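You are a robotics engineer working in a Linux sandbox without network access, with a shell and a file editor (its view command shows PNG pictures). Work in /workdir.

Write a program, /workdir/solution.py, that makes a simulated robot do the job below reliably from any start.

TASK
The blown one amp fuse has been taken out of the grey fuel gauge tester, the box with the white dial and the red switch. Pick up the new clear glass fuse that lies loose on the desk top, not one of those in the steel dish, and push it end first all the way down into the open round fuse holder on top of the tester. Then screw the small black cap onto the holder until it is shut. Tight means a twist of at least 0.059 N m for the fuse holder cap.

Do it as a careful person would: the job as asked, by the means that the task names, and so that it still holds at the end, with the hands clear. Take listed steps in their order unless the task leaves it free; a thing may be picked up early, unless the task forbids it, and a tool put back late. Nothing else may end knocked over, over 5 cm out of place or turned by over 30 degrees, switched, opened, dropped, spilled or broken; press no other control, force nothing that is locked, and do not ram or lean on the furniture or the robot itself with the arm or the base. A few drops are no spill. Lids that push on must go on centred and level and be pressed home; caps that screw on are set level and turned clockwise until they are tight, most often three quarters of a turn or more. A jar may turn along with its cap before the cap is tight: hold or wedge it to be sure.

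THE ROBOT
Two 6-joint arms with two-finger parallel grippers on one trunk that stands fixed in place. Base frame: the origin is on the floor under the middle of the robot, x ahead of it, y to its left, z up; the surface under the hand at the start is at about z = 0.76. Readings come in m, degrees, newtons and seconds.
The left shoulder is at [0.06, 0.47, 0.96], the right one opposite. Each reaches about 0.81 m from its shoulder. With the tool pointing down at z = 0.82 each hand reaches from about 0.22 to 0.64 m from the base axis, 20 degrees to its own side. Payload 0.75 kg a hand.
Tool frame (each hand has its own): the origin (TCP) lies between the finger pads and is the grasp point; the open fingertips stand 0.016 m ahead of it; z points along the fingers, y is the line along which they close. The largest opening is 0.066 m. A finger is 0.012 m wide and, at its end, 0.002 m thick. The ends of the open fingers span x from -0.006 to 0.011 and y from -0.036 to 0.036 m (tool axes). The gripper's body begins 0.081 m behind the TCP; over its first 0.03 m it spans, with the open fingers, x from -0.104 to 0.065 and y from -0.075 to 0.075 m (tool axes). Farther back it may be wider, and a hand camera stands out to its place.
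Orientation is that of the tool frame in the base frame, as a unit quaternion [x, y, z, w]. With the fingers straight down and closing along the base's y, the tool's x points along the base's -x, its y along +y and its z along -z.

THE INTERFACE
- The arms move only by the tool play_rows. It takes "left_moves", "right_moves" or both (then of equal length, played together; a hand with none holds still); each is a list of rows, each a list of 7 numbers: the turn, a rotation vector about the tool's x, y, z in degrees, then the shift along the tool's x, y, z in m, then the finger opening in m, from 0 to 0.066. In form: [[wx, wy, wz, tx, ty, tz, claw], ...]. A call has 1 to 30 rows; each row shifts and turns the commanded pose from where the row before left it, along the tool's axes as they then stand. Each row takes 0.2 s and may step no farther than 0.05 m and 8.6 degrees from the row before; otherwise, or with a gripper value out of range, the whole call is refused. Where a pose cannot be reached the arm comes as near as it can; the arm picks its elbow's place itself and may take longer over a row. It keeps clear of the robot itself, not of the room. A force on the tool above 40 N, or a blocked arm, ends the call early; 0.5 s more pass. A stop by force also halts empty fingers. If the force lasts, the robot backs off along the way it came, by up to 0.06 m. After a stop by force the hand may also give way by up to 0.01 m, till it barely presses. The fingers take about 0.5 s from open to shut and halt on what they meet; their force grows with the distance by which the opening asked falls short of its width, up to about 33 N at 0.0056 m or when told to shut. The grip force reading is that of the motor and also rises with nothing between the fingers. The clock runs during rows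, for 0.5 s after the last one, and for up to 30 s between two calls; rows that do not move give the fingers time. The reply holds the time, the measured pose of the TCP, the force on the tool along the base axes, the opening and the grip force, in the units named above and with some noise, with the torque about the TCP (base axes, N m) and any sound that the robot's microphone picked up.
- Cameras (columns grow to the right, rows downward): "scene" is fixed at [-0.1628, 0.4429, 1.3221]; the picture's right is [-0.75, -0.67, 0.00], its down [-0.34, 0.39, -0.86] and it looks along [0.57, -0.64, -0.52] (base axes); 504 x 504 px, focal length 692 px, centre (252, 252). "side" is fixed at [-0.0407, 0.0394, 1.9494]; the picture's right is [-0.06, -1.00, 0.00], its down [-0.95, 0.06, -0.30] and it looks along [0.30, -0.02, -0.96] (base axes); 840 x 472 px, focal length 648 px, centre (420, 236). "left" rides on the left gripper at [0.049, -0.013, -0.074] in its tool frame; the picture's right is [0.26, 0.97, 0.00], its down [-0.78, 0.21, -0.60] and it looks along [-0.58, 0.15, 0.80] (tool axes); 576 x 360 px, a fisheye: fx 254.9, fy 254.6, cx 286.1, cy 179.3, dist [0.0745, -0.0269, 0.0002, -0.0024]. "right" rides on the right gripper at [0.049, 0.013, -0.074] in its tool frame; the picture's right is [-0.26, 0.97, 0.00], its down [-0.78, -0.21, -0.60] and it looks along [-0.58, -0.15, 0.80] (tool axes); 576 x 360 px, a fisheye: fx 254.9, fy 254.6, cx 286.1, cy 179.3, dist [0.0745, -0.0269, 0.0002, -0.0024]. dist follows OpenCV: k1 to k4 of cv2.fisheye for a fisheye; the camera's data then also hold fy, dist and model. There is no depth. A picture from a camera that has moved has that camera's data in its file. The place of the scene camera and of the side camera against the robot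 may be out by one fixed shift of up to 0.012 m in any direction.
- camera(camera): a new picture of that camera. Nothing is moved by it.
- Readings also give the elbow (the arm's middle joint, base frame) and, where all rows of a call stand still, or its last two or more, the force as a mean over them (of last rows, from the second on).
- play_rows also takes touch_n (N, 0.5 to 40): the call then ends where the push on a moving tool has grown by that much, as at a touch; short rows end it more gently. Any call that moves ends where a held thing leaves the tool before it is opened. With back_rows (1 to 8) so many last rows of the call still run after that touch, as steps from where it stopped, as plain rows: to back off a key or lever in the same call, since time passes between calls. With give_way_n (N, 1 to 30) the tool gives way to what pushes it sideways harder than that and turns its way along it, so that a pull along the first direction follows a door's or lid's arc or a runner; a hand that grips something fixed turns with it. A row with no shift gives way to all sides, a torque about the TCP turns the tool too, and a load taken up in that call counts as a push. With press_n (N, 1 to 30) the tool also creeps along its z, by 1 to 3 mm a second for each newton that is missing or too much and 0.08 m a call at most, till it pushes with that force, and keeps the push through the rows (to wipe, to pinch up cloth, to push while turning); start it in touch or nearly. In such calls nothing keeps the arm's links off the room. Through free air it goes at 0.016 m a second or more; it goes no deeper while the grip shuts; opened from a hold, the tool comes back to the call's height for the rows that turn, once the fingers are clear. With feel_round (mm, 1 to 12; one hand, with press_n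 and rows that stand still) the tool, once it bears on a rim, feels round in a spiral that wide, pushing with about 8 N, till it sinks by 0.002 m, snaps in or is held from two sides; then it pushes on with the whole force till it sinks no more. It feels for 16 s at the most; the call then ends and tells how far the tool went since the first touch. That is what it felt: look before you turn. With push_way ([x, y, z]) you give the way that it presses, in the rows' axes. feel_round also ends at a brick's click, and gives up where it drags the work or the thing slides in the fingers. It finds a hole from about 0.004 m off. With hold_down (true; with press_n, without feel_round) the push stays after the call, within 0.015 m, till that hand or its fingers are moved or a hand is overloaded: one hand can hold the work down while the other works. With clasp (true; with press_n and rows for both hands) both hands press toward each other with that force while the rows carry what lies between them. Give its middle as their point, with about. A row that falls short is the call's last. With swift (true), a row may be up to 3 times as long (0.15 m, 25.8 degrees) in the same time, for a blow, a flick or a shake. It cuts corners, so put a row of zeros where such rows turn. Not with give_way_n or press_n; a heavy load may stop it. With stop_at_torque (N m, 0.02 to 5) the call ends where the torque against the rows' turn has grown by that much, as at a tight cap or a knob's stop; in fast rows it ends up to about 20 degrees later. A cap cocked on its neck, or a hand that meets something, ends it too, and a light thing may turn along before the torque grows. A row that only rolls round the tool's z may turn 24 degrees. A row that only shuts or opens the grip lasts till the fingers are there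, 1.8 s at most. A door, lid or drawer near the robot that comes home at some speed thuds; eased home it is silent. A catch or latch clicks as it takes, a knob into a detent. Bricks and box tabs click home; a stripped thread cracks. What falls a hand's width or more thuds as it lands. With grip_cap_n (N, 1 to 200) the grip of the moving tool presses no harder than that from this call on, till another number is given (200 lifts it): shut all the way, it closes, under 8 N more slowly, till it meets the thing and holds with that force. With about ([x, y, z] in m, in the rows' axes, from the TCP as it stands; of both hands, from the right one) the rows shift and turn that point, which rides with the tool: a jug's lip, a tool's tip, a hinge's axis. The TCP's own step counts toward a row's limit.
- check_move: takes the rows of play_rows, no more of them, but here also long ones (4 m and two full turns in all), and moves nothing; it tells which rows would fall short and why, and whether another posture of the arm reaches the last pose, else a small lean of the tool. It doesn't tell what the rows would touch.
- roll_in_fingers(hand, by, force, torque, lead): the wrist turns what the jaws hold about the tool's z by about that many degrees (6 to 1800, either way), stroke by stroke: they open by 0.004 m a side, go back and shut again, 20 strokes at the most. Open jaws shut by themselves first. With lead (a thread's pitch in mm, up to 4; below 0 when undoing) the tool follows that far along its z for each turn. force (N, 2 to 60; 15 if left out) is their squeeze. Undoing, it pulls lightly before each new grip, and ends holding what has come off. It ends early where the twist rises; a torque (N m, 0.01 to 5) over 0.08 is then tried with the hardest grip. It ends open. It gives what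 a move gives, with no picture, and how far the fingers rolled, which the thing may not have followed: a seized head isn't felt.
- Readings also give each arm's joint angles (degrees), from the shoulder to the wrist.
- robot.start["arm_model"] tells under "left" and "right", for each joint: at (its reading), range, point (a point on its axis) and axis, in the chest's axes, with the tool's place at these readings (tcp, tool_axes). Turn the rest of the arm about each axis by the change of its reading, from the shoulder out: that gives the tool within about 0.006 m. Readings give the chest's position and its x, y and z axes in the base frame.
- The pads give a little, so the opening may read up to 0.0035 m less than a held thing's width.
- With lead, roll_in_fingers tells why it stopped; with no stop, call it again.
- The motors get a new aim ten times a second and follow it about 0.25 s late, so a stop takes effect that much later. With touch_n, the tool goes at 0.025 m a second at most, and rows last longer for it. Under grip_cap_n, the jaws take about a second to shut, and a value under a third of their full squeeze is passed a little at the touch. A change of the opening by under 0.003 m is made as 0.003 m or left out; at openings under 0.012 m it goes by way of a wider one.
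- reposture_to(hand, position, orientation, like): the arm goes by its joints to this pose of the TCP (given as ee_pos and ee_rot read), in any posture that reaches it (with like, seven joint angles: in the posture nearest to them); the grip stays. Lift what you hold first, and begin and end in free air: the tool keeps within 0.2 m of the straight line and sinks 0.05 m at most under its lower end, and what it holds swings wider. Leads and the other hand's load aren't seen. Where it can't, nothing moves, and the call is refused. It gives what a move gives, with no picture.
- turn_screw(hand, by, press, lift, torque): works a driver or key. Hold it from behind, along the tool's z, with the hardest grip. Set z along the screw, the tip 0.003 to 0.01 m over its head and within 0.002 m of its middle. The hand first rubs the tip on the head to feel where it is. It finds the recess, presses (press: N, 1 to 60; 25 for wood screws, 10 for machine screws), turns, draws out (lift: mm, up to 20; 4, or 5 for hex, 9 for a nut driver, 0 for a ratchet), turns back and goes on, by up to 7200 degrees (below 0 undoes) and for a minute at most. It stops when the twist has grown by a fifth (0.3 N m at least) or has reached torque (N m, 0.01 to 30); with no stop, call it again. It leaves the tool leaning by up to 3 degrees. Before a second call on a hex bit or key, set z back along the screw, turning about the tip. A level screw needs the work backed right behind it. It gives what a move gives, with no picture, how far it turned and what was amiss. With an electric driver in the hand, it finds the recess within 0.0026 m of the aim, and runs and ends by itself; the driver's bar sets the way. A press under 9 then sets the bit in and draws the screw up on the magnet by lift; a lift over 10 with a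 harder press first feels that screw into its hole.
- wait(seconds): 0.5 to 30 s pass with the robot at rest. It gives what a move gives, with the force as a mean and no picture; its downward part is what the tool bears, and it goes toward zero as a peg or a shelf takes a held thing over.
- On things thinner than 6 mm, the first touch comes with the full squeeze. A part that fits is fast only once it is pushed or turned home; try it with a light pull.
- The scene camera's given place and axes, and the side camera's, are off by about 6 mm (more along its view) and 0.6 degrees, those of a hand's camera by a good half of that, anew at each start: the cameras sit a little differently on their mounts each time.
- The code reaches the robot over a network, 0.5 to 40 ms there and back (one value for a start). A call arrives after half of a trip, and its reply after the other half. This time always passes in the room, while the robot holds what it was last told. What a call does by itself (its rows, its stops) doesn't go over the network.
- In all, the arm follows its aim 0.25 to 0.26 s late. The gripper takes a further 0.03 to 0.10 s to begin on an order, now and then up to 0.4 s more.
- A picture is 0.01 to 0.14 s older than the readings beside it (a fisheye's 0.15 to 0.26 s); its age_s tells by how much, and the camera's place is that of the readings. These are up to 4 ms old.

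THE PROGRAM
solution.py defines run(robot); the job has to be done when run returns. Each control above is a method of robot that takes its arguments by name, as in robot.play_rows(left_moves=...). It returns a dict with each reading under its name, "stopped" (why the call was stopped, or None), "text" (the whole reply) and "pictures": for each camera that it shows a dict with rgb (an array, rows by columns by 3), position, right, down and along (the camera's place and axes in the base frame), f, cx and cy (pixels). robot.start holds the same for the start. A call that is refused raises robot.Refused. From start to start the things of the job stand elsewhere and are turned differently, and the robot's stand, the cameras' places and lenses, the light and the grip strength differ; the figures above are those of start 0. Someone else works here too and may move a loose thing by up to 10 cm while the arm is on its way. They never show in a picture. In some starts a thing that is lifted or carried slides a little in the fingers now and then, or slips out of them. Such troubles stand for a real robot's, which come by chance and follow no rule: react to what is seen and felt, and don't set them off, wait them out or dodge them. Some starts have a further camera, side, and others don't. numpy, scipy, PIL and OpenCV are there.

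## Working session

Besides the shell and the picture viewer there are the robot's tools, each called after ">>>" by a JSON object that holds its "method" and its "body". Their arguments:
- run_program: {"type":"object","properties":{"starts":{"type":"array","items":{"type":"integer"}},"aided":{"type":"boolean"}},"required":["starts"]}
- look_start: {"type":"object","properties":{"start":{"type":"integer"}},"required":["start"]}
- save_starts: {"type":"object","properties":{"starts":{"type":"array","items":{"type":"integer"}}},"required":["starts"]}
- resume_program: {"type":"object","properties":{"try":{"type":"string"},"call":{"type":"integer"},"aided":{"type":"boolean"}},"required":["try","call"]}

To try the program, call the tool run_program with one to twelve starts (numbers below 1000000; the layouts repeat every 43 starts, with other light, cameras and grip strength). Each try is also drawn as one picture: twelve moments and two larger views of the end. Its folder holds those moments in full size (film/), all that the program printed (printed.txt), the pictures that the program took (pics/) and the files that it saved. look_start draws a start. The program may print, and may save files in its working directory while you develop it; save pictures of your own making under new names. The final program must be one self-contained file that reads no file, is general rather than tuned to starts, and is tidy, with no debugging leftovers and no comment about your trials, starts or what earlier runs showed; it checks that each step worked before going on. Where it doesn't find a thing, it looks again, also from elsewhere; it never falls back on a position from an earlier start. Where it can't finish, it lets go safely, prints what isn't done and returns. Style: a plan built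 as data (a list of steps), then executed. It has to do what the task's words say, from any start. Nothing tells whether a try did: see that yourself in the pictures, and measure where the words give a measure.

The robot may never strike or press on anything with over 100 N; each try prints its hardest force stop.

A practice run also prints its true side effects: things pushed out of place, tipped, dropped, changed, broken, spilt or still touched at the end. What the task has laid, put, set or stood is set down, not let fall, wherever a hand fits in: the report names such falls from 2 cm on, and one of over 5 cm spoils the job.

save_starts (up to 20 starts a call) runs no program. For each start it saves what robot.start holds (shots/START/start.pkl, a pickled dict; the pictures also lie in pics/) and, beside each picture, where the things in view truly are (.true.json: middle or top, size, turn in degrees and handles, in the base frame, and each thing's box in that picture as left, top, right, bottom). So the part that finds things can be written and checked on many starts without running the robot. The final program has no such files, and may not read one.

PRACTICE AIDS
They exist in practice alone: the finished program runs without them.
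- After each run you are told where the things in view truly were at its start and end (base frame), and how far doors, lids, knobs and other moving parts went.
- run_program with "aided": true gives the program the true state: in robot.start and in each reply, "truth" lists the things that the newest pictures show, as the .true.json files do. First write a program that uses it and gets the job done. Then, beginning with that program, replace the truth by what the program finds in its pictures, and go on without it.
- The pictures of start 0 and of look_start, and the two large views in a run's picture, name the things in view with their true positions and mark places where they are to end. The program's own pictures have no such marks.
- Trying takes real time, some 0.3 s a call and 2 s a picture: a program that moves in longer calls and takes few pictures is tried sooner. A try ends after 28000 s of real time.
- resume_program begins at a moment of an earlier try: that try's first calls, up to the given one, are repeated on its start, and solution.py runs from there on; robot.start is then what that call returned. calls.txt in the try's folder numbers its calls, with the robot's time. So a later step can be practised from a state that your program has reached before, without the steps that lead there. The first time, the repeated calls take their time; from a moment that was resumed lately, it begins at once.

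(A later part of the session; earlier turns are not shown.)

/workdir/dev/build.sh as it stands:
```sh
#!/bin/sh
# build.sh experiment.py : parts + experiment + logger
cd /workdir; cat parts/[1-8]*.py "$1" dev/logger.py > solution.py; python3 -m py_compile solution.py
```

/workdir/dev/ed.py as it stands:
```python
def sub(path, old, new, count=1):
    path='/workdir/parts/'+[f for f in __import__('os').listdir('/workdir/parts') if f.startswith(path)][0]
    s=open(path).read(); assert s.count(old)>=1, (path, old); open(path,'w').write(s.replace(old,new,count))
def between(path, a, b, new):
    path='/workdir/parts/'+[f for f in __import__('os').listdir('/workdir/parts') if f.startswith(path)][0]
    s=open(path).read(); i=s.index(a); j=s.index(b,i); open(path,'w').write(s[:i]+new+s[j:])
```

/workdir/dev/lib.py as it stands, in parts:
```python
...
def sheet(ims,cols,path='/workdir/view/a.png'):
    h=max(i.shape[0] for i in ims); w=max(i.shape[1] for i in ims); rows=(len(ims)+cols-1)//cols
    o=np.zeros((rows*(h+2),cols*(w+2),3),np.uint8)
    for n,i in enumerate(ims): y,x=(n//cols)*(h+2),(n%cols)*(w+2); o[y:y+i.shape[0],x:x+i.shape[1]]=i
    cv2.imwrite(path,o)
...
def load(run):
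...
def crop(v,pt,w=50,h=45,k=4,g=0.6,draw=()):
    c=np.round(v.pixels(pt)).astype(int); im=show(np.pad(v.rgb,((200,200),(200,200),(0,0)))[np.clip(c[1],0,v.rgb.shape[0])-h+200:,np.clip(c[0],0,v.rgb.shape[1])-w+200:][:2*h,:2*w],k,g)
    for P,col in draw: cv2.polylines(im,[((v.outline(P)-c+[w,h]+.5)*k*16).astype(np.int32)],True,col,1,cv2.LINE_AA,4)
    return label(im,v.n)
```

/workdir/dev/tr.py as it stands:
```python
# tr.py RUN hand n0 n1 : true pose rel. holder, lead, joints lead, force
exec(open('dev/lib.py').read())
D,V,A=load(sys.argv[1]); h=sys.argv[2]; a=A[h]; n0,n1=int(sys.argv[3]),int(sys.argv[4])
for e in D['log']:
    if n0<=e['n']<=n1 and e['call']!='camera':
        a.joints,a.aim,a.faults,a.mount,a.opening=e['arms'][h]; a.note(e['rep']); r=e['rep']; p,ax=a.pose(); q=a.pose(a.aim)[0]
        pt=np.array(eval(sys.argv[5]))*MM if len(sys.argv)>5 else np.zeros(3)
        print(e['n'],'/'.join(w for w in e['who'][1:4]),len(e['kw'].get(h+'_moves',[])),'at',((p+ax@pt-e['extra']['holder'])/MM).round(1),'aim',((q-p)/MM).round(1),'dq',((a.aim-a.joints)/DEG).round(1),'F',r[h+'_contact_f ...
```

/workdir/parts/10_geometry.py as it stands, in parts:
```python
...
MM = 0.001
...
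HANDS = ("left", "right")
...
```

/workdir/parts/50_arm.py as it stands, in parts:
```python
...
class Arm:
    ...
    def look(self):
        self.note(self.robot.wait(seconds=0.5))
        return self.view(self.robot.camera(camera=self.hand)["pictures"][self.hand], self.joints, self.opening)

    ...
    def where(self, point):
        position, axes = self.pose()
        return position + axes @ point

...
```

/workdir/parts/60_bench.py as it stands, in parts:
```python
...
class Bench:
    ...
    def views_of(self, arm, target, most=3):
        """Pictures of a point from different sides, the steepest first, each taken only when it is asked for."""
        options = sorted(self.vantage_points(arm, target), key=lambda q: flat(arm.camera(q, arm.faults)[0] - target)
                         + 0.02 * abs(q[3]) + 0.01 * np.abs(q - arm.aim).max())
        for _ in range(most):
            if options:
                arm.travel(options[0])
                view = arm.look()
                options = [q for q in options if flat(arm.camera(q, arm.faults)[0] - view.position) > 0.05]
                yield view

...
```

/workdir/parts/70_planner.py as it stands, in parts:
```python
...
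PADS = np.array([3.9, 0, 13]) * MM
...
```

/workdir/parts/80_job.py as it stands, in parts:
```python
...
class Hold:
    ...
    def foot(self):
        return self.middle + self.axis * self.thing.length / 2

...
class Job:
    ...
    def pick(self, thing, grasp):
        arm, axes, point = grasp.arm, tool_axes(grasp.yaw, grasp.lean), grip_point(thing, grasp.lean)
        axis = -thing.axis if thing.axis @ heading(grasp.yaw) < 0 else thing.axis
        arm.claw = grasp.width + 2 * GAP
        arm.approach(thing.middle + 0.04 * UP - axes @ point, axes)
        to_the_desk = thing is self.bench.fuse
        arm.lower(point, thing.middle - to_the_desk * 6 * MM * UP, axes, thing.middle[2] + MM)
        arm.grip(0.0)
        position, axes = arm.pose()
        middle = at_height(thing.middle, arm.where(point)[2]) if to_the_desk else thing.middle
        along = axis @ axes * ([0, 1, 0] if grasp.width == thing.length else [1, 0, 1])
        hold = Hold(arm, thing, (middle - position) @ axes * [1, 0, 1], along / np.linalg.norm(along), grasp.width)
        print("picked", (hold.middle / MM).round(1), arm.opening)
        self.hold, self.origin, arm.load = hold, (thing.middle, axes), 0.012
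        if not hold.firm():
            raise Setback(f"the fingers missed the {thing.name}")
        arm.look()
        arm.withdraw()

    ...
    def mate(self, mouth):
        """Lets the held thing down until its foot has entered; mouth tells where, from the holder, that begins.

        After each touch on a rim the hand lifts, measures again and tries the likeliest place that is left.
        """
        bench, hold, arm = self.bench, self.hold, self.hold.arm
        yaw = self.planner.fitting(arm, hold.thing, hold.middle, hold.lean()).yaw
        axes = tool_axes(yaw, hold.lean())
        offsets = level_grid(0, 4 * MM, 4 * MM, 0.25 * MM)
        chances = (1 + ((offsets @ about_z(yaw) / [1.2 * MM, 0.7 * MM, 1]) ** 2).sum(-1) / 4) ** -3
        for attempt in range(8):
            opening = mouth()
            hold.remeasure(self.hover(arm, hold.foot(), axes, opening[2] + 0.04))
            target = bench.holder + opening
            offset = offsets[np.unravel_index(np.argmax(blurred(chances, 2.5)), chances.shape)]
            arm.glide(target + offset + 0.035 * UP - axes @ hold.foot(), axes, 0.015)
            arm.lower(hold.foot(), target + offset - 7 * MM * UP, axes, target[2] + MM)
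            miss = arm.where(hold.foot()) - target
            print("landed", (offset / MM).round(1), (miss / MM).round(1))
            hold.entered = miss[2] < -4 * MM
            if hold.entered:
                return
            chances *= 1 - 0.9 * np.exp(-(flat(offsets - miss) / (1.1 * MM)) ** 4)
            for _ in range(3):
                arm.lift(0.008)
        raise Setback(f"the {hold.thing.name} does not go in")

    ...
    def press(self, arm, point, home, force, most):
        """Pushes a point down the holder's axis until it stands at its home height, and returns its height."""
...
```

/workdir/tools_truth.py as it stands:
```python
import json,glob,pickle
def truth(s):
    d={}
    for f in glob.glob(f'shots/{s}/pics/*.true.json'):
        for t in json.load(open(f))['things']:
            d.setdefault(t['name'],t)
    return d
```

```bash
cd /workdir && python3 dev/tr.py 024_start16 right 118 129 "[11,0,31.5]" | cut -c1-200; python3 dev/tr.py 024_start16 right 205 215 "[11,0,31.5]"| cut -c1-200;  python3 dev/tr.py 024_start16 right 444 460 "[11,0,31.5]"| cut -c1-200
```

```text
118 follow/shift/lower 1 at [-0.7 16.  21.4] aim [-1.  -0.6 -4.5] dq [ 0.   0.4  0.2  0.1 -0.2 -0.2] F [-3.0, -3.2, 5.4] o 4.8 
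119 follow/shift/lower 1 at [-0.3 16.2 19.7] aim [-1.  -0.8 -4.2] dq [-0.   0.3  0.1 -0.  -0.  -0.1] F [-2.5, -2.4, 5.2] o 4.8 
120 follow/shift/lower 1 at [-0.4 16.5 19. ] aim [-0.8 -1.1 -4.9] dq [-0.   0.4  0.1  0.  -0.1  0. ] F [-1.0, -0.9, 5.1] o 4.8 
121 follow/shift/lower 1 at [-0.4 16.5 18.1] aim [-0.7 -1.2 -5.4] dq [-0.   0.5  0.1 -0.  -0.1  0. ] F [-0.1, -0.1, 5.6] o 4.8 
122 follow/shift/lower 1 at [-0.2 16.7 18.1] aim [-0.6 -1.5 -6.8] dq [-0.1  0.6  0.1 -0.  -0.1 -0.1] F [-2.2, -2.7, 6.9] o 4.8 
123 follow/shift/lower 1 at [ 0.1 16.8 16.9] aim [-0.9 -1.6 -7. ] dq [-0.   0.6  0.1 -0.2 -0.1 -0. ] F [-3.3, -2.6, 5.4] o 4.8 
124 follow/shift/lower 1 at [ 0.1 16.8 16. ] aim [-0.9 -1.8 -7.6] dq [-0.1  0.7  0.1 -0.  -0.  -0.1] F [4.2, 2.7, 5.1] o 4.8 
125 follow/shift/lower 1 at [ 0.2 16.6 15.3] aim [-1.  -1.8 -8.3] dq [-0.1  0.7  0.1 -0.  -0.1 -0.3] F [-4.5, -4.1, 7.3] o 4.8 
126 follow/shift/lower 1 at [ 0.4 16.8 14.7] aim [-1.2 -2.2 -9.1] dq [-0.1  0.8  0.1 -0.1 -0.1 -0.2] F [1.2, 0.0, 6.2] o 4.8 
127 follow/shift/lower 1 at [ 0.7 16.9 14. ] aim [-1.5 -2.4 -9.8] dq [-0.1  0.8  0.2  0.  -0.1 -0.3] F [-2.7, -3.0, 7.3] o 4.8 
128 follow/shift/lower 1 at [ 0.8 16.8 13.7] aim [ -1.8  -2.6 -10.9] dq [-0.1  0.9  0.2 -0.1 -0.1 -0. ] F [2.7, 1.3, 7.3] o 4.8 
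129 follow/glide/lift 3 at [ 0.2 16.5 13. ] aim [ 2.8  0.7 24.3] dq [-0.1 -2.7  0.3 -0.4  0.1  0.3] F [1.3, 3.0, -9.4] o 4.8 
205 follow/shift/lower 1 at [ 2.6 16.7 22.8] aim [-0.3 -1.7 -5.4] dq [-0.1  0.3  0.3  0.1 -0.4 -0.1] F [-1.5, -2.9, 5.8] o 4.8 
206 follow/shift/lower 1 at [ 3.  16.7 22.5] aim [-1.6 -2.1 -6.5] dq [-0.   0.3  0.6  0.  -0.4 -0. ] F [3.3, 1.6, 4.8] o 4.8 
207 follow/shift/lower 1 at [ 1.5 15.5 19.6] aim [-1.3 -1.3 -5.1] dq [ 0.   0.3  0.4 -0.  -0.3  0.1] F [4.7, 1.3, 5.0] o 4.8 
208 follow/shift/lower 1 at [ 0.6 14.9 18.3] aim [-0.9 -0.6 -5.3] dq [ 0.1  0.4  0.2 -0.  -0.4  0.1] F [4.4, 1.9, 6.0] o 4.8 
209 follow/shift/lower 1 at [ 0.7 15.  18.4] aim [-1.1 -0.4 -6.7] dq [ 0.1  0.5  0.2  0.  -0.5 -0. ] F [-3.5, -4.0, 6.3] o 4.8 
210 follow/shift/lower 1 at [ 0.7 15.4 17.4] aim [-1.1 -0.8 -7.2] dq [ 0.1  0.6  0.2 -0.1 -0.5 -0. ] F [-4.8, -3.8, 5.9] o 4.8 
211 follow/shift/lower 1 at [ 0.9 15.6 16.1] aim [-1.4 -0.9 -7.2] dq [ 0.1  0.5  0.3 -0.1 -0.4 -0.1] F [-5.1, -4.7, 6.2] o 4.8 
212 follow/shift/lower 1 at [ 1.  15.8 15.1] aim [-1.7 -1.  -7.7] dq [ 0.1  0.6  0.3 -0.1 -0.4 -0.1] F [0.2, -1.6, 5.2] o 4.8 
213 follow/shift/lower 1 at [ 1.1 16.2 14.7] aim [-2.1 -1.4 -8.6] dq [ 0.1  0.6  0.4 -0.2 -0.4  0.1] F [0.4, -0.5, 7.3] o 4.8 
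214 follow/shift/lower 1 at [ 1.2 16.3 14.6] aim [ -2.5  -1.6 -10. ] dq [ 0.2  0.7  0.5 -0.2 -0.6 -0. ] F [0.4, -0.6, 7.0] o 4.8 
215 follow/glide/lift 3 at [ 0.4 15.8 14.4] aim [ 2.   1.6 22.2] dq [ 0.1 -2.4  0.3 -0.6 -0.   0.7] F [14.0, 11.7, -11.9] o 4.8 
444 follow/shift/lower 1 at [15.4 -1.6 27.1] aim [-1.3  0.9 -4.4] dq [ 0.1  0.6 -0.4  0.3  0.2 -0.3] F [-1.3, -2.3, 4.8] o 4.8 
445 follow/shift/lower 1 at [15.  -2.4 24.4] aim [-0.8  2.1 -3.2] dq [ 0.2  0.6 -0.6  0.3  0.1 -0.3] F [-3.3, -6.3, 3.6] o 4.8 
446 follow/shift/lower 1 at [14.8 -2.8 21.3] aim [-0.4  3.3 -1.6] dq [ 0.2  0.6 -0.8  0.3  0.1 -0.2] F [-7.3, -13.8, 4.6] o 4.8 
447 follow/shift/lower 1 at [15.9 -0.7 19.8] aim [-1.1  2.4 -1.4] dq [ 0.2  0.4 -0.5  0.3  0.1 -0.3] F [-9.1, -15.2, 4.0] o 4.8 
448 follow/shift/lower 1 at [15.7 -0.7 19. ] aim [-1.1  2.5 -2.1] dq [ 0.2  0.5 -0.5  0.2  0.1 -0.1] F [-7.4, -11.8, 4.4] o 4.8 
449 follow/shift/lower 1 at [16.  -1.  17.8] aim [-1.5  3.  -2.3] dq [ 0.2  0.5 -0.5  0.2  0.  -0.1] F [-6.1, -10.6, 5.8] o 4.8 
450 follow/shift/lower 1 at [16.1 -1.  16. ] aim [-1.6  3.2 -2. ] dq [ 0.3  0.4 -0.5  0.2  0.  -0.1] F [-9.0, -15.0, 4.4] o 4.8 
451 follow/shift/lower 1 at [16.3 -0.8 14.9] aim [-2.   3.2 -2.3] dq [ 0.3  0.4 -0.4  0.3 -0.  -0.1] F [-8.7, -14.7, 6.1] o 4.8 
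452 follow/shift/lower 1 at [16.3 -0.6 14.9] aim [-2.3  3.2 -3.6] dq [ 0.3  0.6 -0.5  0.3 -0.1 -0.2] F [-3.3, -8.0, 5.0] o 4.8 
453 follow/shift/lower 1 at [16.4 -0.3 14.8] aim [-2.3  3.  -5. ] dq [ 0.3  0.7 -0.4  0.2 -0.1 -0.3] F [-0.6, -3.0, 5.5] o 4.8 
454 follow/shift/lower 1 at [16.7 -0.2 13.7] aim [-2.6  2.9 -5.2] dq [ 0.3  0.7 -0.4  0.3 -0.1 -0.3] F [-3.2, -6.2, 6.1] o 4.8 
455 follow/shift/lower 1 at [16.8 -0.2 12.7] aim [-3.   2.8 -5.6] dq [ 0.3  0.7 -0.4  0.4 -0.1 -0.4] F [-1.8, -3.0, 7.7] o 4.8 
456 follow/shift/lower 1 at [16.9 -0.  12.4] aim [-3.5  2.6 -6.7] dq [ 0.4  0.8 -0.3  0.4 -0.1 -0.3] F [-3.1, -3.1, 6.8] o 4.8 
457 follow/shift/lower 1 at [16.7  0.2 12.2] aim [-3.3  2.4 -7.9] dq [ 0.3  0.9 -0.3  0.5 -0.2 -0.4] F [1.6, -0.4, 7.0] o 4.8 
458 follow/shift/lower 1 at [16.4  0.6 11.4] aim [-3.   2.  -8.4] dq [ 0.2  0.9 -0.3  0.5 -0.2 -0.4] F [-0.6, -0.9, 7.9] o 4.8 
459 follow/shift/lower 1 at [16.5  0.4 10.2] aim [-3.5  1.9 -8.7] dq [ 0.3  0.9 -0.2  0.4 -0.3 -0.2] F [-4.1, -7.9, 7.6] o 4.8 
460 grip/let_go/push_fuse 2 at [15.5  1.   6.1] aim [-2.5  1.4 -4.8] dq [ 0.3  0.6 -0.2  0.2  0.  -0.2] F [-2.0, -4.6, 4.2] o 20.7 
```

```bash
cd /workdir && python3 - <<'E'
exec(open('dev/ed.py').read())
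sub('80','''            miss = arm.where(hold.foot()) - target
            print("landed"''','''            if -5 * MM < arm.where(hold.foot())[2] - target[2] < -1.5 * MM:
                self.press(arm, hold.foot(), opening[2] - 2 * MM, 12, 12)
            miss = arm.where(hold.foot()) - target
            print("landed"''')
sub('80','''        to_the_desk = thing is self.bench.fuse
''','''        arm.look()
        to_the_desk = thing is self.bench.fuse
''')
E
dev/build.sh /dev/null
```

```text
(no output)
```

>>> {"method": "run_program", "body": {"starts": [55,56,57,58,60,61,62,63], "aided": true}}

```text
start 55: the program ran to its end; ended at 381 s after 345 calls; force stops 0; side effects: none; picture: runs/025_start55/film.png
truly, at the start (base frame, m): one amp fuse middle [0.42, -0.11, 0.763], turned -90.0 degrees; tester fuse holder top [0.43, 0.073, 0.794], turned -27.0 degrees; fuel gauge tester middle [0.397, 0.122, 0.795], turned -27.0 degrees; fuel gauge needle middle [0.349, 0.134, 0.812], turned to -0.0 degrees (shut 0.0, open 100.0); tester battery middle [0.376, 0.181, 0.796], turned -27.0 degrees; tester switch middle [0.394, 0.092, 0.814], turned to -10.0 degrees (shut -10.0, open 10.0); fuse holder cap middle [0.49, -0.13, 0.77], turned -90.0 degrees; test probe middle [0.564, 0.212, 0.768], turned 108.0 degrees; test probe middle [0.589, 0.203, 0.768], turned 104.0 degrees; smoked five amp fuse middle [0.66, -0.138, 0.767], turned -90.0 degrees; five amp fuse middle [0.66, -0.114, 0.767], turned -85.0 degrees; fuse dish middle [0.66, -0.115, 0.77], turned -90.0 degrees; fifteen amp fuse middle [0.664, -0.126, 0.767], turned -95.0 degrees; black lead plug middle [0.66, 0.252, 0.797], turned -70.0 degrees; red lead plug middle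 [0.678, 0.22, 0.797], turned -70.0 degrees; smoked one amp fuse middle [0.685, -0.12, 0.767], turned 0.0 degrees
truly, at the end (base frame, m): one amp fuse middle [0.434, 0.069, 0.81], turned 144.0 degrees; tester fuse holder top [0.434, 0.069, 0.794], turned -29.0 degrees; fuel gauge tester middle [0.402, 0.119, 0.795], turned -29.0 degrees; tester battery middle [0.383, 0.178, 0.796], turned -29.0 degrees; fuel gauge needle middle [0.355, 0.132, 0.812], turned to 0.0 degrees (shut 0.0, open 100.0); tester switch middle [0.398, 0.088, 0.814], turned to -10.0 degrees (shut -10.0, open 10.0); fuse holder cap middle [0.434, 0.069, 0.821], turned 36.0 degrees
truly, parts that move: fuel gauge needle turns from 0 (shut) to 100 (open) degrees: -0 at the start, -0 to -0 on the way, 0 at the end; tester switch turns from -10 (shut) to 10 (open) degrees: -10 at the start, -10 to -10 on the way, -10 at the end; soldering iron power key slides from 0 (shut) to 1 (open) mm: -0 at the start, -0 to -0 on the way, -0 at the end; multimeter dial turns from 0 (shut) to 135 (open) degrees: 0 at the start, 0 to 0 on the way, 0 at the end; monitor power key slides from 0 (shut) to 1 (open) mm: -0 at the start, -0 to -0 on the way, -0 at the end
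calibrated right 12 0.27
seen [-0.4  3.5  0. ]
route fuse [ 0.4204 -0.1092  0.7632] 0.88 right -1 45 None
picked [-0.5 -0.  20.6] 0.0046
in hand 0.67 [0.5 0.4]
press [-4.9 -8.2] 6 9.9
landed [0. 0. 0.] [ 2.4  1.4 -8.2]
calibrated left 12 0.44
press [21.5 15.5] 8 18.8
seen [0.3 0.6 0. ]
route cap [ 0.4914 -0.1283  0.77  ] 0.77 right 90 30 None
picked [ 4.   0.  12.4] 0.0157
fuse top 0.93 [ 2.8 -0.1]
in hand 0.67 [-1.8 -0.6]
press [13.7  5.1] 5 2.8
landed [0. 0. 0.] [ -0.2   1.6 -10.9]
press [ 5.1 -0.2] 5 11.5
twists 39 0.03 [0.04 0.03 0.08 0.1  0.12 0.15 0.27] [ 3.3 -0.2  8.6]

start 56: the program ran to its end; ended at 2228 s after 1440 calls; force stops 0; side effects: none; picture: runs/025_start56/film.png
truly, at the start (base frame, m): one amp fuse middle [0.37, -0.16, 0.763], turned -90.0 degrees; tester fuse holder top [0.384, 0.042, 0.794], turned -12.0 degrees; fuel gauge tester middle [0.339, 0.081, 0.795], turned -12.0 degrees; fuse holder cap middle [0.44, -0.18, 0.77], turned -90.0 degrees; fuel gauge needle middle [0.29, 0.081, 0.812], turned to -0.0 degrees (shut 0.0, open 100.0); tester switch middle [0.344, 0.051, 0.814], turned to -10.0 degrees (shut -10.0, open 10.0); tester battery middle [0.304, 0.132, 0.796], turned -12.0 degrees; smoked five amp fuse middle [0.61, -0.188, 0.767], turned -90.0 degrees; five amp fuse middle [0.61, -0.164, 0.767], turned -85.0 degrees; fuse dish middle [0.61, -0.165, 0.77], turned -90.0 degrees; fifteen amp fuse middle [0.614, -0.176, 0.767], turned -95.0 degrees; smoked one amp fuse middle [0.635, -0.17, 0.767], turned 0.0 degrees; test probe middle [0.514, 0.162, 0.768], turned 108.0 degrees; test probe middle [0.539, 0.153, 0.768], turned 104.0 degrees; soldering iron middle [0.721, -0.33, 0.8], turned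 0.0 degrees; monitor power key middle [0.74, -0.137, 0.842], slid to -0.0 (shut 0.0, open 0.001)
truly, at the end (base frame, m): one amp fuse middle [0.373, 0.04, 0.81], turned -160.0 degrees; tester fuse holder top [0.374, 0.04, 0.794], turned -15.0 degrees; fuel gauge tester middle [0.331, 0.081, 0.795], turned -15.0 degrees; tester battery middle [0.298, 0.134, 0.796], turned -15.0 degrees; fuel gauge needle middle [0.281, 0.083, 0.812], turned to -0.0 degrees (shut 0.0, open 100.0); fuse holder cap middle [0.349, 0.066, 0.818], turned 153.0 degrees; tester switch middle [0.334, 0.051, 0.814], turned to -10.0 degrees (shut -10.0, open 10.0); test probe middle [0.514, 0.162, 0.768], turned 108.0 degrees
truly, parts that move: fuel gauge needle turns from 0 (shut) to 100 (open) degrees: -0 at the start, -0 to -0 on the way, -0 at the end; tester switch turns from -10 (shut) to 10 (open) degrees: -10 at the start, -10 to -10 on the way, -10 at the end; monitor power key slides from 0 (shut) to 1 (open) mm: -0 at the start, -0 to -0 on the way, -0 at the end; multimeter dial turns from 0 (shut) to 135 (open) degrees: 0 at the start, 0 to 0 on the way, 0 at the end; soldering iron power key slides from 0 (shut) to 1 (open) mm: -0 at the start, -0 to -0 on the way, -0 at the end; third left parts cabinet drawer slides from 0 (shut) to 125 (open) mm: 0 at the start, 0 to 0 on the way, 0 at the end; top desk pedestal drawer slides from 0 (shut) to 455 (open) mm: 0 at the start, 0 to 0 on the way, 0 at the end; caliper slider slides from 0 (shut) to 150 (open) mm: 0 at the start, 0 to 0 on the way, 0 at the end
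calibrated right 12 0.42
seen [-0.2  0.1  0. ]
route fuse [ 0.3711 -0.1618  0.7632] 0.9 right 0 45 None
picked [ 0.3  0.  19.8] 0.0051
in hand 0.89 [0.5 0.4]
landed [0. 0. 0.] [ 0.3  0.4 -8.4]
calibrated left 11 0.8
press [17.4 15.3] 7 18.3
seen [-0.2  0.   0. ]
route cap [ 0.4411 -0.1821  0.77  ] 0.88 right 0 15 None
picked [ 2.6  0.  12.3] 0.016
fuse top 0.95 [ 2.4 -1.9]
in hand 0.6 [4.  0.1]
landed [0. 0. 0.] [-0.1  2.1  2.2]
fuse top 0.92 [ 0.5 -1. ]
in hand 0.46 [ 3.1 -0.1]
landed [0. 0. 0.] [-0.4  1.7  5. ]
fuse top 0.99 [-2.1 -2.9]
in hand 0.43 [4.5 1.1]
landed [ 0.  -0.2  0. ] [-1.8  2.  -7.1]
press [ 8.9 -2.2] 12 14.8
trouble, trying to screw the cap tight: there is no cap on the holder
trouble, trying to put the cap over the fuse: the cap is not to be seen
trouble, trying to put the cap over the fuse: the cap cannot be reached
trouble, trying to put the cap over the fuse: the cap is not to be seen
trouble, trying to put the cap over the fuse: the cap is not to be seen
trouble, trying to put the cap over the fuse: the cap is not to be seen
trouble, trying to put the cap over the fuse: the cap cannot be reached
trouble, trying to put the cap over the fuse: the cap cannot be reached
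not done: put the cap over the fuse
not done: set the cap on the holder
not done: screw the cap tight
not done: draw the hands back

start 57: the program ran to its end; ended at 441 s after 421 calls; force stops 0; side effects: none; picture: runs/025_start57/film.png
truly, at the start (base frame, m): one amp fuse middle [0.37, -0.06, 0.763], turned -90.0 degrees; tester fuse holder top [0.382, 0.136, 0.794], turned 83.0 degrees; fuel gauge tester middle [0.348, 0.087, 0.795], turned 83.0 degrees; tester switch middle [0.377, 0.095, 0.814], turned to -10.0 degrees (shut -10.0, open 10.0); fuel gauge needle middle [0.353, 0.038, 0.812], turned to -0.0 degrees (shut 0.0, open 100.0); tester battery middle [0.3, 0.047, 0.796], turned 83.0 degrees; test probe middle [0.514, 0.262, 0.768], turned 108.0 degrees; test probe middle [0.54, 0.253, 0.768], turned 104.0 degrees; fuse holder cap middle [0.44, -0.08, 0.77], turned -90.0 degrees; black lead plug middle [0.61, 0.302, 0.797], turned -70.0 degrees; red lead plug middle [0.628, 0.27, 0.797], turned -70.0 degrees; multimeter dial middle [0.663, 0.305, 0.801], turned to 0.0 degrees (shut 0.0, open 135.0); multimeter middle [0.678, 0.31, 0.78], turned -70.0 degrees; test lead middle [0.667, 0.319, 0.764]; test lead middle [0.687, 0.316, 0.766]; five amp fuse middle [0.61, -0.064, 0.767], turned -85.0 degrees
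truly, at the end (base frame, m): one amp fuse middle [0.385, 0.134, 0.81], turned -161.0 degrees; tester fuse holder top [0.385, 0.134, 0.794], turned 83.0 degrees; fuel gauge tester middle [0.35, 0.086, 0.795], turned 83.0 degrees; fuse holder cap middle [0.385, 0.134, 0.821], turned 126.0 degrees; tester switch middle [0.38, 0.094, 0.814], turned to -10.0 degrees (shut -10.0, open 10.0); test probe middle [0.514, 0.262, 0.768], turned 108.0 degrees; tester battery middle [0.302, 0.047, 0.796], turned 83.0 degrees; fuel gauge needle middle [0.355, 0.037, 0.812], turned to 0.0 degrees (shut 0.0, open 100.0); test probe middle [0.54, 0.253, 0.768], turned 104.0 degrees
truly, parts that move: tester switch turns from -10 (shut) to 10 (open) degrees: -10 at the start, -10 to -10 on the way, -10 at the end; fuel gauge needle turns from 0 (shut) to 100 (open) degrees: -0 at the start, -0 to -0 on the way, 0 at the end; multimeter dial turns from 0 (shut) to 135 (open) degrees: 0 at the start, 0 to 0 on the way, 0 at the end; soldering iron power key slides from 0 (shut) to 1 (open) mm: -0 at the start, -0 to -0 on the way, -0 at the end; monitor power key slides from 0 (shut) to 1 (open) mm: -0 at the start, -0 to -0 on the way, -0 at the end
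calibrated right 12 0.36
seen [0.9 0.6 0. ]
route fuse [ 0.3594 -0.0496  0.7632] 0.63 right 2 45 None
picked [-0.6 -0.  20.7] 0.0047
in hand 0.81 [1.  0.1]
press [-2.9 -6.7] 6 9.5
landed [0. 0. 0.] [ 1.   1.8 -6.7]
calibrated left 12 0.55
press [22.2 16.1] 7 19.1
seen [0.7 0.  0. ]
route cap [ 0.4306 -0.0684  0.77  ] 0.94 right 60 15 [array([ 0.322, -0.028,  0.77 ]), np.float64(1.3089969389957472)]
picked [ 1.7 -0.  12.3] 0.0152
seen [ 0.3 -0.2  0. ]
route cap [ 0.332  -0.0356  0.77  ] 0.78 left 270 15 None
picked [ 2.4  0.  12. ] 0.0156
fuse top 0.93 [ 0.2 -0.4]
in hand 0.81 [ 0.1 -0.1]
landed [0. 0. 0.] [ 0.2 -0.2 -7. ]
press [9.  2.3] 7 14.2
twists 39 0.05 [0.03 0.15 0.09 0.18 0.1  0.22 0.2 ] [ 1.5 -1.4  9.7]

start 58: the program ran to its end; ended at 375 s after 342 calls; force stops 0; side effects: none; picture: runs/025_start58/film.png
truly, at the start (base frame, m): one amp fuse middle [0.37, -0.06, 0.763], turned -90.0 degrees; tester fuse holder top [0.363, 0.02, 0.794], turned -104.0 degrees; fuel gauge tester middle [0.403, 0.063, 0.795], turned -104.0 degrees; fuel gauge needle middle [0.404, 0.113, 0.812], turned to -0.0 degrees (shut 0.0, open 100.0); tester switch middle [0.373, 0.059, 0.814], turned to -10.0 degrees (shut -10.0, open 10.0); tester battery middle [0.455, 0.097, 0.796], turned -104.0 degrees; test probe middle [0.514, 0.262, 0.768], turned 108.0 degrees; test probe middle [0.54, 0.253, 0.768], turned 104.0 degrees; fuse holder cap middle [0.44, -0.08, 0.77], turned -90.0 degrees; black lead plug middle [0.61, 0.302, 0.797], turned -70.0 degrees; red lead plug middle [0.628, 0.27, 0.797], turned -70.0 degrees; multimeter dial middle [0.663, 0.305, 0.801], turned to 0.0 degrees (shut 0.0, open 135.0); multimeter middle [0.678, 0.31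, 0.78], turned -70.0 degrees; test lead middle [0.667, 0.319, 0.764]; five amp fuse middle [0.61, -0.064, 0.767], turned -85.0 degrees; test lead middle [0.687, 0.316, 0.766]
truly, at the end (base frame, m): one amp fuse middle [0.363, 0.018, 0.81], turned -158.0 degrees; tester fuse holder top [0.363, 0.018, 0.794], turned -103.0 degrees; fuel gauge tester middle [0.403, 0.062, 0.795], turned -103.0 degrees; fuel gauge needle middle [0.403, 0.111, 0.812], turned to 0.0 degrees (shut 0.0, open 100.0); test probe middle [0.514, 0.262, 0.768], turned 108.0 degrees; tester switch middle [0.373, 0.057, 0.814], turned to -10.0 degrees (shut -10.0, open 10.0); test probe middle [0.54, 0.253, 0.768], turned 104.0 degrees; tester battery middle [0.455, 0.096, 0.796], turned -103.0 degrees; fuse holder cap middle [0.363, 0.018, 0.821], turned 125.0 degrees
truly, parts that move: fuel gauge needle turns from 0 (shut) to 100 (open) degrees: -0 at the start, -0 to -0 on the way, 0 at the end; tester switch turns from -10 (shut) to 10 (open) degrees: -10 at the start, -10 to -10 on the way, -10 at the end; multimeter dial turns from 0 (shut) to 135 (open) degrees: 0 at the start, 0 to 0 on the way, 0 at the end; monitor power key slides from 0 (shut) to 1 (open) mm: -0 at the start, -0 to -0 on the way, -0 at the end; soldering iron power key slides from 0 (shut) to 1 (open) mm: -0 at the start, -0 to -0 on the way, -0 at the end
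calibrated right 12 0.4
seen [ 0.1  1.  -0. ]
route fuse [ 0.3751 -0.0617  0.7632] 0.9 right -1 45 None
picked [-1.  -0.  21.1] 0.0049
in hand 0.88 [ 0.9 -0.1]
landed [0. 0. 0.] [ 0.   0.7 -7.3]
calibrated left 12 0.62
press [24.3 16.7] 9 19.2
seen [0.5 0.7 0. ]
route cap [ 0.4454 -0.0817  0.77  ] 0.94 right 30 15 None
picked [ 2.7  0.  13.4] 0.0152
fuse top 0.96 [ 1.9 -3.1]
in hand 0.75 [-0.9 -0.2]
landed [0. 0. 0.] [ 0.3  0.2 -6.7]
press [9.3 0.6] 8 12.7
twists 38 0.03 [-0.02  0.08  0.09  0.1   0.11  0.12  0.31] [ 0.7  0.9 10. ]

start 60: the program ran to its end; ended at 372 s after 340 calls; force stops 0; side effects: none; picture: runs/025_start60/film.png
truly, at the start (base frame, m): one amp fuse middle [0.42, -0.11, 0.763], turned -90.0 degrees; tester fuse holder top [0.302, 0.058, 0.794], turned -175.0 degrees; fuel gauge tester middle [0.356, 0.033, 0.795], turned -175.0 degrees; tester switch middle [0.342, 0.061, 0.814], turned to -10.0 degrees (shut -10.0, open 10.0); fuel gauge needle middle [0.403, 0.048, 0.812], turned to -0.0 degrees (shut 0.0, open 100.0); tester battery middle [0.404, -0.005, 0.796], turned -175.0 degrees; fuse holder cap middle [0.49, -0.13, 0.77], turned -90.0 degrees; test probe middle [0.564, 0.212, 0.768], turned 108.0 degrees
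truly, at the end (base frame, m): one amp fuse middle [0.303, 0.059, 0.81], turned -145.0 degrees; tester fuse holder top [0.303, 0.059, 0.794], turned -175.0 degrees; fuel gauge tester middle [0.357, 0.035, 0.795], turned -175.0 degrees; fuse holder cap middle [0.303, 0.059, 0.821], turned 98.0 degrees; tester switch middle [0.344, 0.062, 0.814], turned to -10.0 degrees (shut -10.0, open 10.0); fuel gauge needle middle [0.404, 0.05, 0.812], turned to 0.0 degrees (shut 0.0, open 100.0)
truly, parts that move: tester switch turns from -10 (shut) to 10 (open) degrees: -10 at the start, -10 to -10 on the way, -10 at the end; fuel gauge needle turns from 0 (shut) to 100 (open) degrees: -0 at the start, -0 to -0 on the way, 0 at the end; multimeter dial turns from 0 (shut) to 135 (open) degrees: 0 at the start, 0 to 0 on the way, 0 at the end; monitor power key slides from 0 (shut) to 1 (open) mm: -0 at the start, -0 to -0 on the way, -0 at the end; soldering iron power key slides from 0 (shut) to 1 (open) mm: -0 at the start, -0 to -0 on the way, -0 at the end
calibrated right 12 0.51
seen [0.3 0.3 0. ]
route fuse [ 0.4181 -0.1035  0.7632] 0.91 right 1 45 None
picked [-0.5 -0.  20.6] 0.0046
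in hand 0.68 [ 1.  -0.4]
landed [0. 0. 0.] [-0.2  0.4 -7.2]
calibrated left 12 0.56
press [24.1 15.8] 9 20.9
seen [0.2 1.  0. ]
route cap [ 0.4887 -0.1218  0.77  ] 0.94 right 60 15 None
picked [ 3.7 -0.  12.3] 0.0154
fuse top 0.95 [ 1.2 -1. ]
in hand 0.74 [ 0.6 -0.1]
landed [0. 0. 0.] [ 0.6 -0.6 -7.4]
press [8.6 2. ] 8 14.2
twists 35 0.01 [0.16 0.04 0.06 0.1  0.09 0.16 0.25] [ 0.3 -1.9 10.7]

start 61: the program ran to its end; ended at 384 s after 354 calls; force stops 0; side effects: none; picture: runs/025_start61/film.png
truly, at the start (base frame, m): one amp fuse middle [0.37, -0.16, 0.763], turned -90.0 degrees; tester fuse holder top [0.334, 0.07, 0.794], turned -177.0 degrees; fuel gauge tester middle [0.388, 0.045, 0.795], turned -177.0 degrees; tester switch middle [0.375, 0.072, 0.814], turned to -10.0 degrees (shut -10.0, open 10.0); fuel gauge needle middle [0.435, 0.058, 0.812], turned to -0.0 degrees (shut 0.0, open 100.0); tester battery middle [0.435, 0.005, 0.796], turned -177.0 degrees; test probe middle [0.514, 0.162, 0.768], turned 108.0 degrees; test probe middle [0.539, 0.153, 0.768], turned 104.0 degrees; black lead plug middle [0.61, 0.202, 0.797], turned -70.0 degrees; red lead plug middle [0.628, 0.17, 0.797], turned -70.0 degrees; multimeter dial middle [0.663, 0.205, 0.801], turned to 0.0 degrees (shut 0.0, open 135.0); multimeter middle [0.677, 0.211, 0.78], turned -70.0 degrees; test lead middle [0.666, 0.219, 0.764]; fuse holder cap middle [0.44, -0.18, 0.77], turned -90.0 degrees; test lead middle [0.687, 0.217, 0.766]; cut cable tie middle [0.722, 0.284, 0.762], turned -179.0 degrees
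truly, at the end (base frame, m): one amp fuse middle [0.337, 0.073, 0.81], turned -144.0 degrees; tester fuse holder top [0.337, 0.073, 0.794], turned -178.0 degrees; fuel gauge tester middle [0.39, 0.046, 0.795], turned -178.0 degrees; fuse holder cap middle [0.337, 0.073, 0.821], turned 127.0 degrees; tester switch middle [0.377, 0.074, 0.814], turned to -10.0 degrees (shut -10.0, open 10.0); fuel gauge needle middle [0.437, 0.06, 0.812], turned to 0.0 degrees (shut 0.0, open 100.0)
truly, parts that move: tester switch turns from -10 (shut) to 10 (open) degrees: -10 at the start, -10 to -10 on the way, -10 at the end; fuel gauge needle turns from 0 (shut) to 100 (open) degrees: -0 at the start, -0 to -0 on the way, 0 at the end; multimeter dial turns from 0 (shut) to 135 (open) degrees: 0 at the start, 0 to 0 on the way, 0 at the end; monitor power key slides from 0 (shut) to 1 (open) mm: -0 at the start, -0 to -0 on the way, -0 at the end; soldering iron power key slides from 0 (shut) to 1 (open) mm: -0 at the start, -0 to -0 on the way, -0 at the end
calibrated right 12 0.41
seen [0.3 0.3 0. ]
route fuse [ 0.3771 -0.1638  0.7632] 0.9 right 0 45 None
picked [-0.7 -0.  20.8] 0.0048
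not tracked
in hand 0.84 [0.9 0.1]
press [-4.2 -8.1] 4 10.0
landed [0. 0. 0.] [ 0.4  0.5 -8.1]
calibrated left 12 0.37
press [21.5 15.2] 10 19.8
seen [0.5 0.4 0. ]
route cap [ 0.4468 -0.1841  0.77  ] 0.88 right 0 15 None
picked [ 2.5  0.  12.1] 0.016
fuse top 0.99 [ 0.9 -1. ]
in hand 0.73 [0.8 0.4]
landed [0. 0. 0.] [ 0.2  0.5 -6.9]
press [9.1 2.3] 8 13.1
twists 37 0.03 [0.03 0.07 0.08 0.14 0.11 0.09 0.38] [0.7 0.4 9.7]

start 62: the program ran to its end; ended at 471 s after 445 calls; force stops 0; side effects: none; picture: runs/025_start62/film.png
truly, at the start (base frame, m): one amp fuse middle [0.37, -0.06, 0.763], turned -90.0 degrees; tester fuse holder top [0.371, 0.072, 0.794], turned 12.0 degrees; fuel gauge tester middle [0.314, 0.089, 0.795], turned 12.0 degrees; tester switch middle [0.331, 0.064, 0.814], turned to -10.0 degrees (shut -10.0, open 10.0); tester battery middle [0.261, 0.121, 0.796], turned 12.0 degrees; fuel gauge needle middle [0.269, 0.068, 0.812], turned to -0.0 degrees (shut 0.0, open 100.0); fuse holder cap middle [0.44, -0.08, 0.77], turned -90.0 degrees; test probe middle [0.514, 0.262, 0.768], turned 108.0 degrees; test probe middle [0.539, 0.253, 0.768], turned 104.0 degrees; black lead plug middle [0.61, 0.302, 0.797], turned -70.0 degrees; red lead plug middle [0.628, 0.27, 0.797], turned -70.0 degrees; smoked five amp fuse middle [0.61, -0.088, 0.767], turned -90.0 degrees; fifteen amp fuse middle [0.614, -0.076, 0.767], turned -95.0 degrees; five amp fuse middle [0.61, -0.064, 0.767], turned -85.0 degrees; fuse dish middle [0.61, -0.065, 0.77], turned -90.0 degrees; multimeter dial middle [0.663, 0.305, 0.801], turned to 0.0 degrees (shut 0.0, open 135.0)
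truly, at the end (base frame, m): one amp fuse middle [0.368, 0.067, 0.81], turned -160.0 degrees; tester fuse holder top [0.368, 0.067, 0.794], turned 10.0 degrees; fuel gauge tester middle [0.312, 0.087, 0.795], turned 10.0 degrees; tester battery middle [0.261, 0.121, 0.796], turned 10.0 degrees; fuel gauge needle middle [0.267, 0.068, 0.812], turned to 0.0 degrees (shut 0.0, open 100.0); fuse holder cap middle [0.368, 0.067, 0.821], turned 81.0 degrees; tester switch middle [0.328, 0.06, 0.814], turned to -10.0 degrees (shut -10.0, open 10.0); test probe middle [0.514, 0.262, 0.768], turned 108.0 degrees; test probe middle [0.539, 0.253, 0.768], turned 104.0 degrees
truly, parts that move: tester switch turns from -10 (shut) to 10 (open) degrees: -10 at the start, -10 to -10 on the way, -10 at the end; fuel gauge needle turns from 0 (shut) to 100 (open) degrees: -0 at the start, -0 to -0 on the way, 0 at the end; multimeter dial turns from 0 (shut) to 135 (open) degrees: 0 at the start, 0 to 0 on the way, 0 at the end; monitor power key slides from 0 (shut) to 1 (open) mm: -0 at the start, -0 to -0 on the way, -0 at the end; soldering iron power key slides from 0 (shut) to 1 (open) mm: -0 at the start, -0 to -0 on the way, -0 at the end
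calibrated right 12 0.33
seen [-0.8  0.1 -0. ]
route fuse [ 0.3687 -0.0534  0.7632] 0.91 right -1 45 None
picked [ 0.2 -0.  19.9] 0.0048
in hand 0.92 [0.9 0. ]
landed [0. 0. 0.] [-0.8  0.2  0.5]
in hand 0.95 [0. 0.]
press [-3.9 -6.2] 5 8.9
landed [ 0.2 -0.5  0. ] [ 2.   2.  -6.2]
calibrated left 12 0.64
press [23.6 15.8] 9 18.9
seen [0.1 0.5 0. ]
route cap [ 0.439  -0.0714  0.77  ] 0.78 right 90 30 None
picked [ 1.8 -0.  11.5] 0.0156
fuse top 0.93 [ 1.1 -0.8]
in hand 0.81 [-2.5 -0.6]
press [14.2 13.9] 4 12.6
landed [0. 0. 0.] [ 2.5  5.3 -2.1]
fuse top 0.98 [0.5 1. ]
in hand 0.8 [ 0.1 -0.1]
landed [0. 0. 0.] [ 0.9  1.1 -1.4]
fuse top 0.98 [0.8 0.9]
in hand 0.81 [0. 0.]
press [14.1  5.2] 5 5.9
landed [-0.2 -0.2  0. ] [  0.3  -1.6 -10.8]
press [5.2 0.5] 6 12.1
twists 38 0.04 [0.1  0.12 0.08 0.14 0.16 0.17 0.27] [ 0.1 -0.6  9.5]

start 63: the program ran to its end; ended at 372 s after 337 calls; force stops 0; side effects: none; picture: runs/025_start63/film.png
truly, at the start (base frame, m): one amp fuse middle [0.37, -0.11, 0.763], turned -90.0 degrees; tester fuse holder top [0.37, 0.034, 0.794], turned -143.0 degrees; fuel gauge tester middle [0.428, 0.043, 0.795], turned -143.0 degrees; tester switch middle [0.402, 0.059, 0.814], turned to -10.0 degrees (shut -10.0, open 10.0); tester battery middle [0.49, 0.036, 0.796], turned -143.0 degrees; fuse holder cap middle [0.44, -0.13, 0.77], turned -90.0 degrees; test probe middle [0.514, 0.212, 0.768], turned 108.0 degrees; test probe middle [0.539, 0.203, 0.768], turned 104.0 degrees
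truly, at the end (base frame, m): one amp fuse middle [0.371, 0.034, 0.81], turned -129.0 degrees; tester fuse holder top [0.371, 0.034, 0.794], turned -143.0 degrees; fuel gauge tester middle [0.43, 0.043, 0.795], turned -143.0 degrees; tester switch middle [0.403, 0.059, 0.814], turned to -10.0 degrees (shut -10.0, open 10.0); test probe middle [0.514, 0.212, 0.768], turned 108.0 degrees; fuse holder cap middle [0.371, 0.034, 0.821], turned 47.0 degrees; fuel gauge needle middle [0.461, 0.081, 0.812], turned to 0.0 degrees (shut 0.0, open 100.0); test probe middle [0.539, 0.203, 0.768], turned 104.0 degrees
truly, parts that move: tester switch turns from -10 (shut) to 10 (open) degrees: -10 at the start, -10 to -10 on the way, -10 at the end; multimeter dial turns from 0 (shut) to 135 (open) degrees: 0 at the start, 0 to 0 on the way, 0 at the end; fuel gauge needle turns from 0 (shut) to 100 (open) degrees: -0 at the start, -0 to -0 on the way, 0 at the end; monitor power key slides from 0 (shut) to 1 (open) mm: -0 at the start, -0 to -0 on the way, -0 at the end; soldering iron power key slides from 0 (shut) to 1 (open) mm: -0 at the start, -0 to -0 on the way, -0 at the end
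calibrated right 11 0.61
seen [-0.1 -1.2  0. ]
route fuse [ 0.3547 -0.1028  0.7632] 0.82 right -1 45 None
picked [-0.4 -0.  20.5] 0.0048
in hand 0.82 [ 1.5 -0.5]
landed [0. 0. 0.] [-0.4  0.6 -7. ]
calibrated left 12 0.45
press [25.1 15.8] 10 19.0
seen [-0.1  0.   0. ]
route cap [ 0.4257 -0.1208  0.77  ] 0.92 right 60 15 None
picked [ 3.  -0.  13.5] 0.0153
fuse top 0.96 [ 1.  -1.8]
in hand 0.85 [-1.4 -0.6]
press [14.3  9.4] 4 5.3
landed [0. 0. 0.] [ 0.7  1.8 -6.6]
press [ 9.4 -0.2] 8 11.9
twists 36 0.05 [0.1  0.11 0.13 0.1  0.13 0.18 0.35] [ 0.8 -0.4  9.8]
```

```bash
cd /workdir && cat dev/z5.py; cat dev/z6.py; python3 - <<'E'
exec(open('dev/lib.py').read())
D,V,A=load('025_start56')
ims=[]
for v in V:
    if v.cam in HANDS and 'fuse holder cap' in v.truth and v.n>200 and v.n<420:
        t=v.truth['fuse holder cap']; p,ax=v.tool
        print(v.n,v.cam,v.who[1:5],t.get('middle'),t.get('tilt'),v.opening)
        if 'hover' in v.who or 'pick' in v.who:
            ims.append(crop(v,p+ax@PADS,70,60,3,0.55))
sheet(ims[:9],3)
E
```

```text
exec(open('dev/lib.py').read())
for run in sys.argv[1:]:
    D,V,A=load(run); L={e['n']:e for e in D['log']}
    for e in D['log']:
        r=e['rep']
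        for h in HANDS:
            if e['call']!='camera' and any(w in e['who'] for w in ('mate','put_down','pick')) and 'let_go' not in e['who'] and 0.004<r[h+'_opening']<0.019 and r[h+'_grip_force']<25 and (e['call']=='wait' or e['kw'].get(h+'_moves',[[1]])[0][-1]==0) and (h+'_moves' in e['kw']):
                print(run,'loose',e['n'],h,r[h+'_opening'],r[h+'_grip_force'],r['text'][:0])
    for v in V:
        if 'mate' in v.who and v.cam in HANDS and 'sight_tester' not in v.who:
            p,ax=v.tool; name='fuse holder cap' if v.opening>0.01 else 'one amp fuse'
            t=v.truth.get(name); h=v.truth.get('tester fuse holder'); ex=L[v.n+1]['extra']
            if t and h:
                rel=about_z(ex['yaw']-h['yaw']*DEG)@(np.array(t['centre'])-at_height(h['top'],PANEL_Z))+ex['holder']
                print(run,v.n,name[-4:],'true in tool',((rel-p)@ax/MM).round(1),'lean',round(np.arccos(-ax[2,2])/DEG),'holder z',round((ex['holder'][2]-PANEL_Z)/MM,1),{k:t[k] for k in t if k not in('name','box','centre')})
exec(open('dev/lib.py').read())
ims=[]
for run in sys.argv[1:]:
    D,V,A=load(run); k=0
    for v in V:
        if 'mate' in v.who and v.cam in HANDS and 'sight_tester' not in v.who and 'views_of' not in v.who:
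            p,ax=v.tool; cap=v.opening>0.01
            axis=-UP@ax*[1,0,1]; mid=PADS if cap else np.array([0,0,20.3])*MM; L,R,F=(CAP_HEIGHT,CAP_RADIUS,CAP_FACE) if cap else (FUSE_LENGTH,FUSE_RADIUS,FUSE_FACE)
            side=np.array([np.cross([0,1,0],axis),[0,1,0]])
            face=lambda x:cylinder(p+ax@(mid-axis*L/2+x@side),ax@axis,F,0)
            body=lambda x:cylinder(p+ax@(mid+0.6*MM*axis+x@side),ax@axis,R,L-1.2*MM)
            res=[settle(lambda x:v.contrast(face(x)),(7*MM,1.5*MM),.5*MM),settle(lambda x:v.evenness(face(x)),(7*MM,1.5*MM),.5*MM)]
            if cap: res.append(settle(lambda x:v.contrast(body(x)),(7*MM,1.5*MM),.5*MM))
            ring,out=v.border(face(np.zeros(2))); assert ((ring-ring.mean(0))*out).sum()>0
            print(run,v.n,'cap' if cap else 'fuse',*[f'{c:.2f} {(o/MM).round(1)}' for c,o in res])
            k+=1
            if k<=3: ims.append(crop(v,p+ax@[0.008,0,0.012],42,42,3,0.5,[(face(res[0][1]),(0,0,255)),(face(res[1][1]),(0,255,0))]+([(body(res[2][1]),(255,255,0))] if cap else [])))
sheet(ims[:20],5)
202 right ['views_of', 'confirm', 'fetch', 'seat_cap'] None 0 0.0207
206 right ['pick', 'fetch', 'seat_cap', 'run'] None 0 0.0308
229 right ['pick', 'fetch', 'seat_cap', 'run'] None 0 0.016
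236 right ['views_of', 'fuse_lean', 'mate', 'seat_cap'] None 37 0.0156
240 right ['hover', 'mate', 'seat_cap', 'run'] None 2 0.0156
262 right ['views_of', 'fuse_lean', 'mate', 'seat_cap'] None 40 0.0156
266 right ['hover', 'mate', 'seat_cap', 'run'] None 7 0.0156
291 right ['views_of', 'fuse_lean', 'mate', 'seat_cap'] None 50 0.0156
295 right ['hover', 'mate', 'seat_cap', 'run'] None 17 0.0156
338 left ['views_of', '<genexpr>', 'sight_tester', 'use'] None 88 0.0
343 left ['hover', 'come_down', 'tighten_cap', 'run'] None 88 0.0308
372 right ['views_of', '<genexpr>', 'sight_tester', 'use'] None 90 0.0304
375 right ['views_of', 'confirm', 'fetch', 'seat_cap'] None 90 0.0304
378 right ['views_of', 'confirm', 'fetch', 'seat_cap'] None 90 0.0304
381 right ['views_of', 'confirm', 'fetch', 'seat_cap'] None 90 0.0304
384 right ['views_of', 'confirm', 'fetch', 'seat_cap'] None 90 0.0304
387 right ['views_of', 'search', 'fetch', 'seat_cap'] None 90 0.0304
390 right ['views_of', 'search', 'fetch', 'seat_cap'] None 90 0.0304
393 right ['views_of', 'search', 'fetch', 'seat_cap'] None 90 0.0304
400 right ['views_of', 'confirm', 'fetch', 'seat_cap'] None 90 0.0304
403 right ['views_of', 'confirm', 'fetch', 'seat_cap'] None 90 0.0304
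407 right ['views_of', 'confirm', 'fetch', 'seat_cap'] None 90 0.0304
410 right ['views_of', 'confirm', 'fetch', 'seat_cap'] None 90 0.0304
413 right ['views_of', 'search', 'fetch', 'seat_cap'] None 90 0.0304
416 right ['views_of', 'search', 'fetch', 'seat_cap'] None 90 0.0304
```

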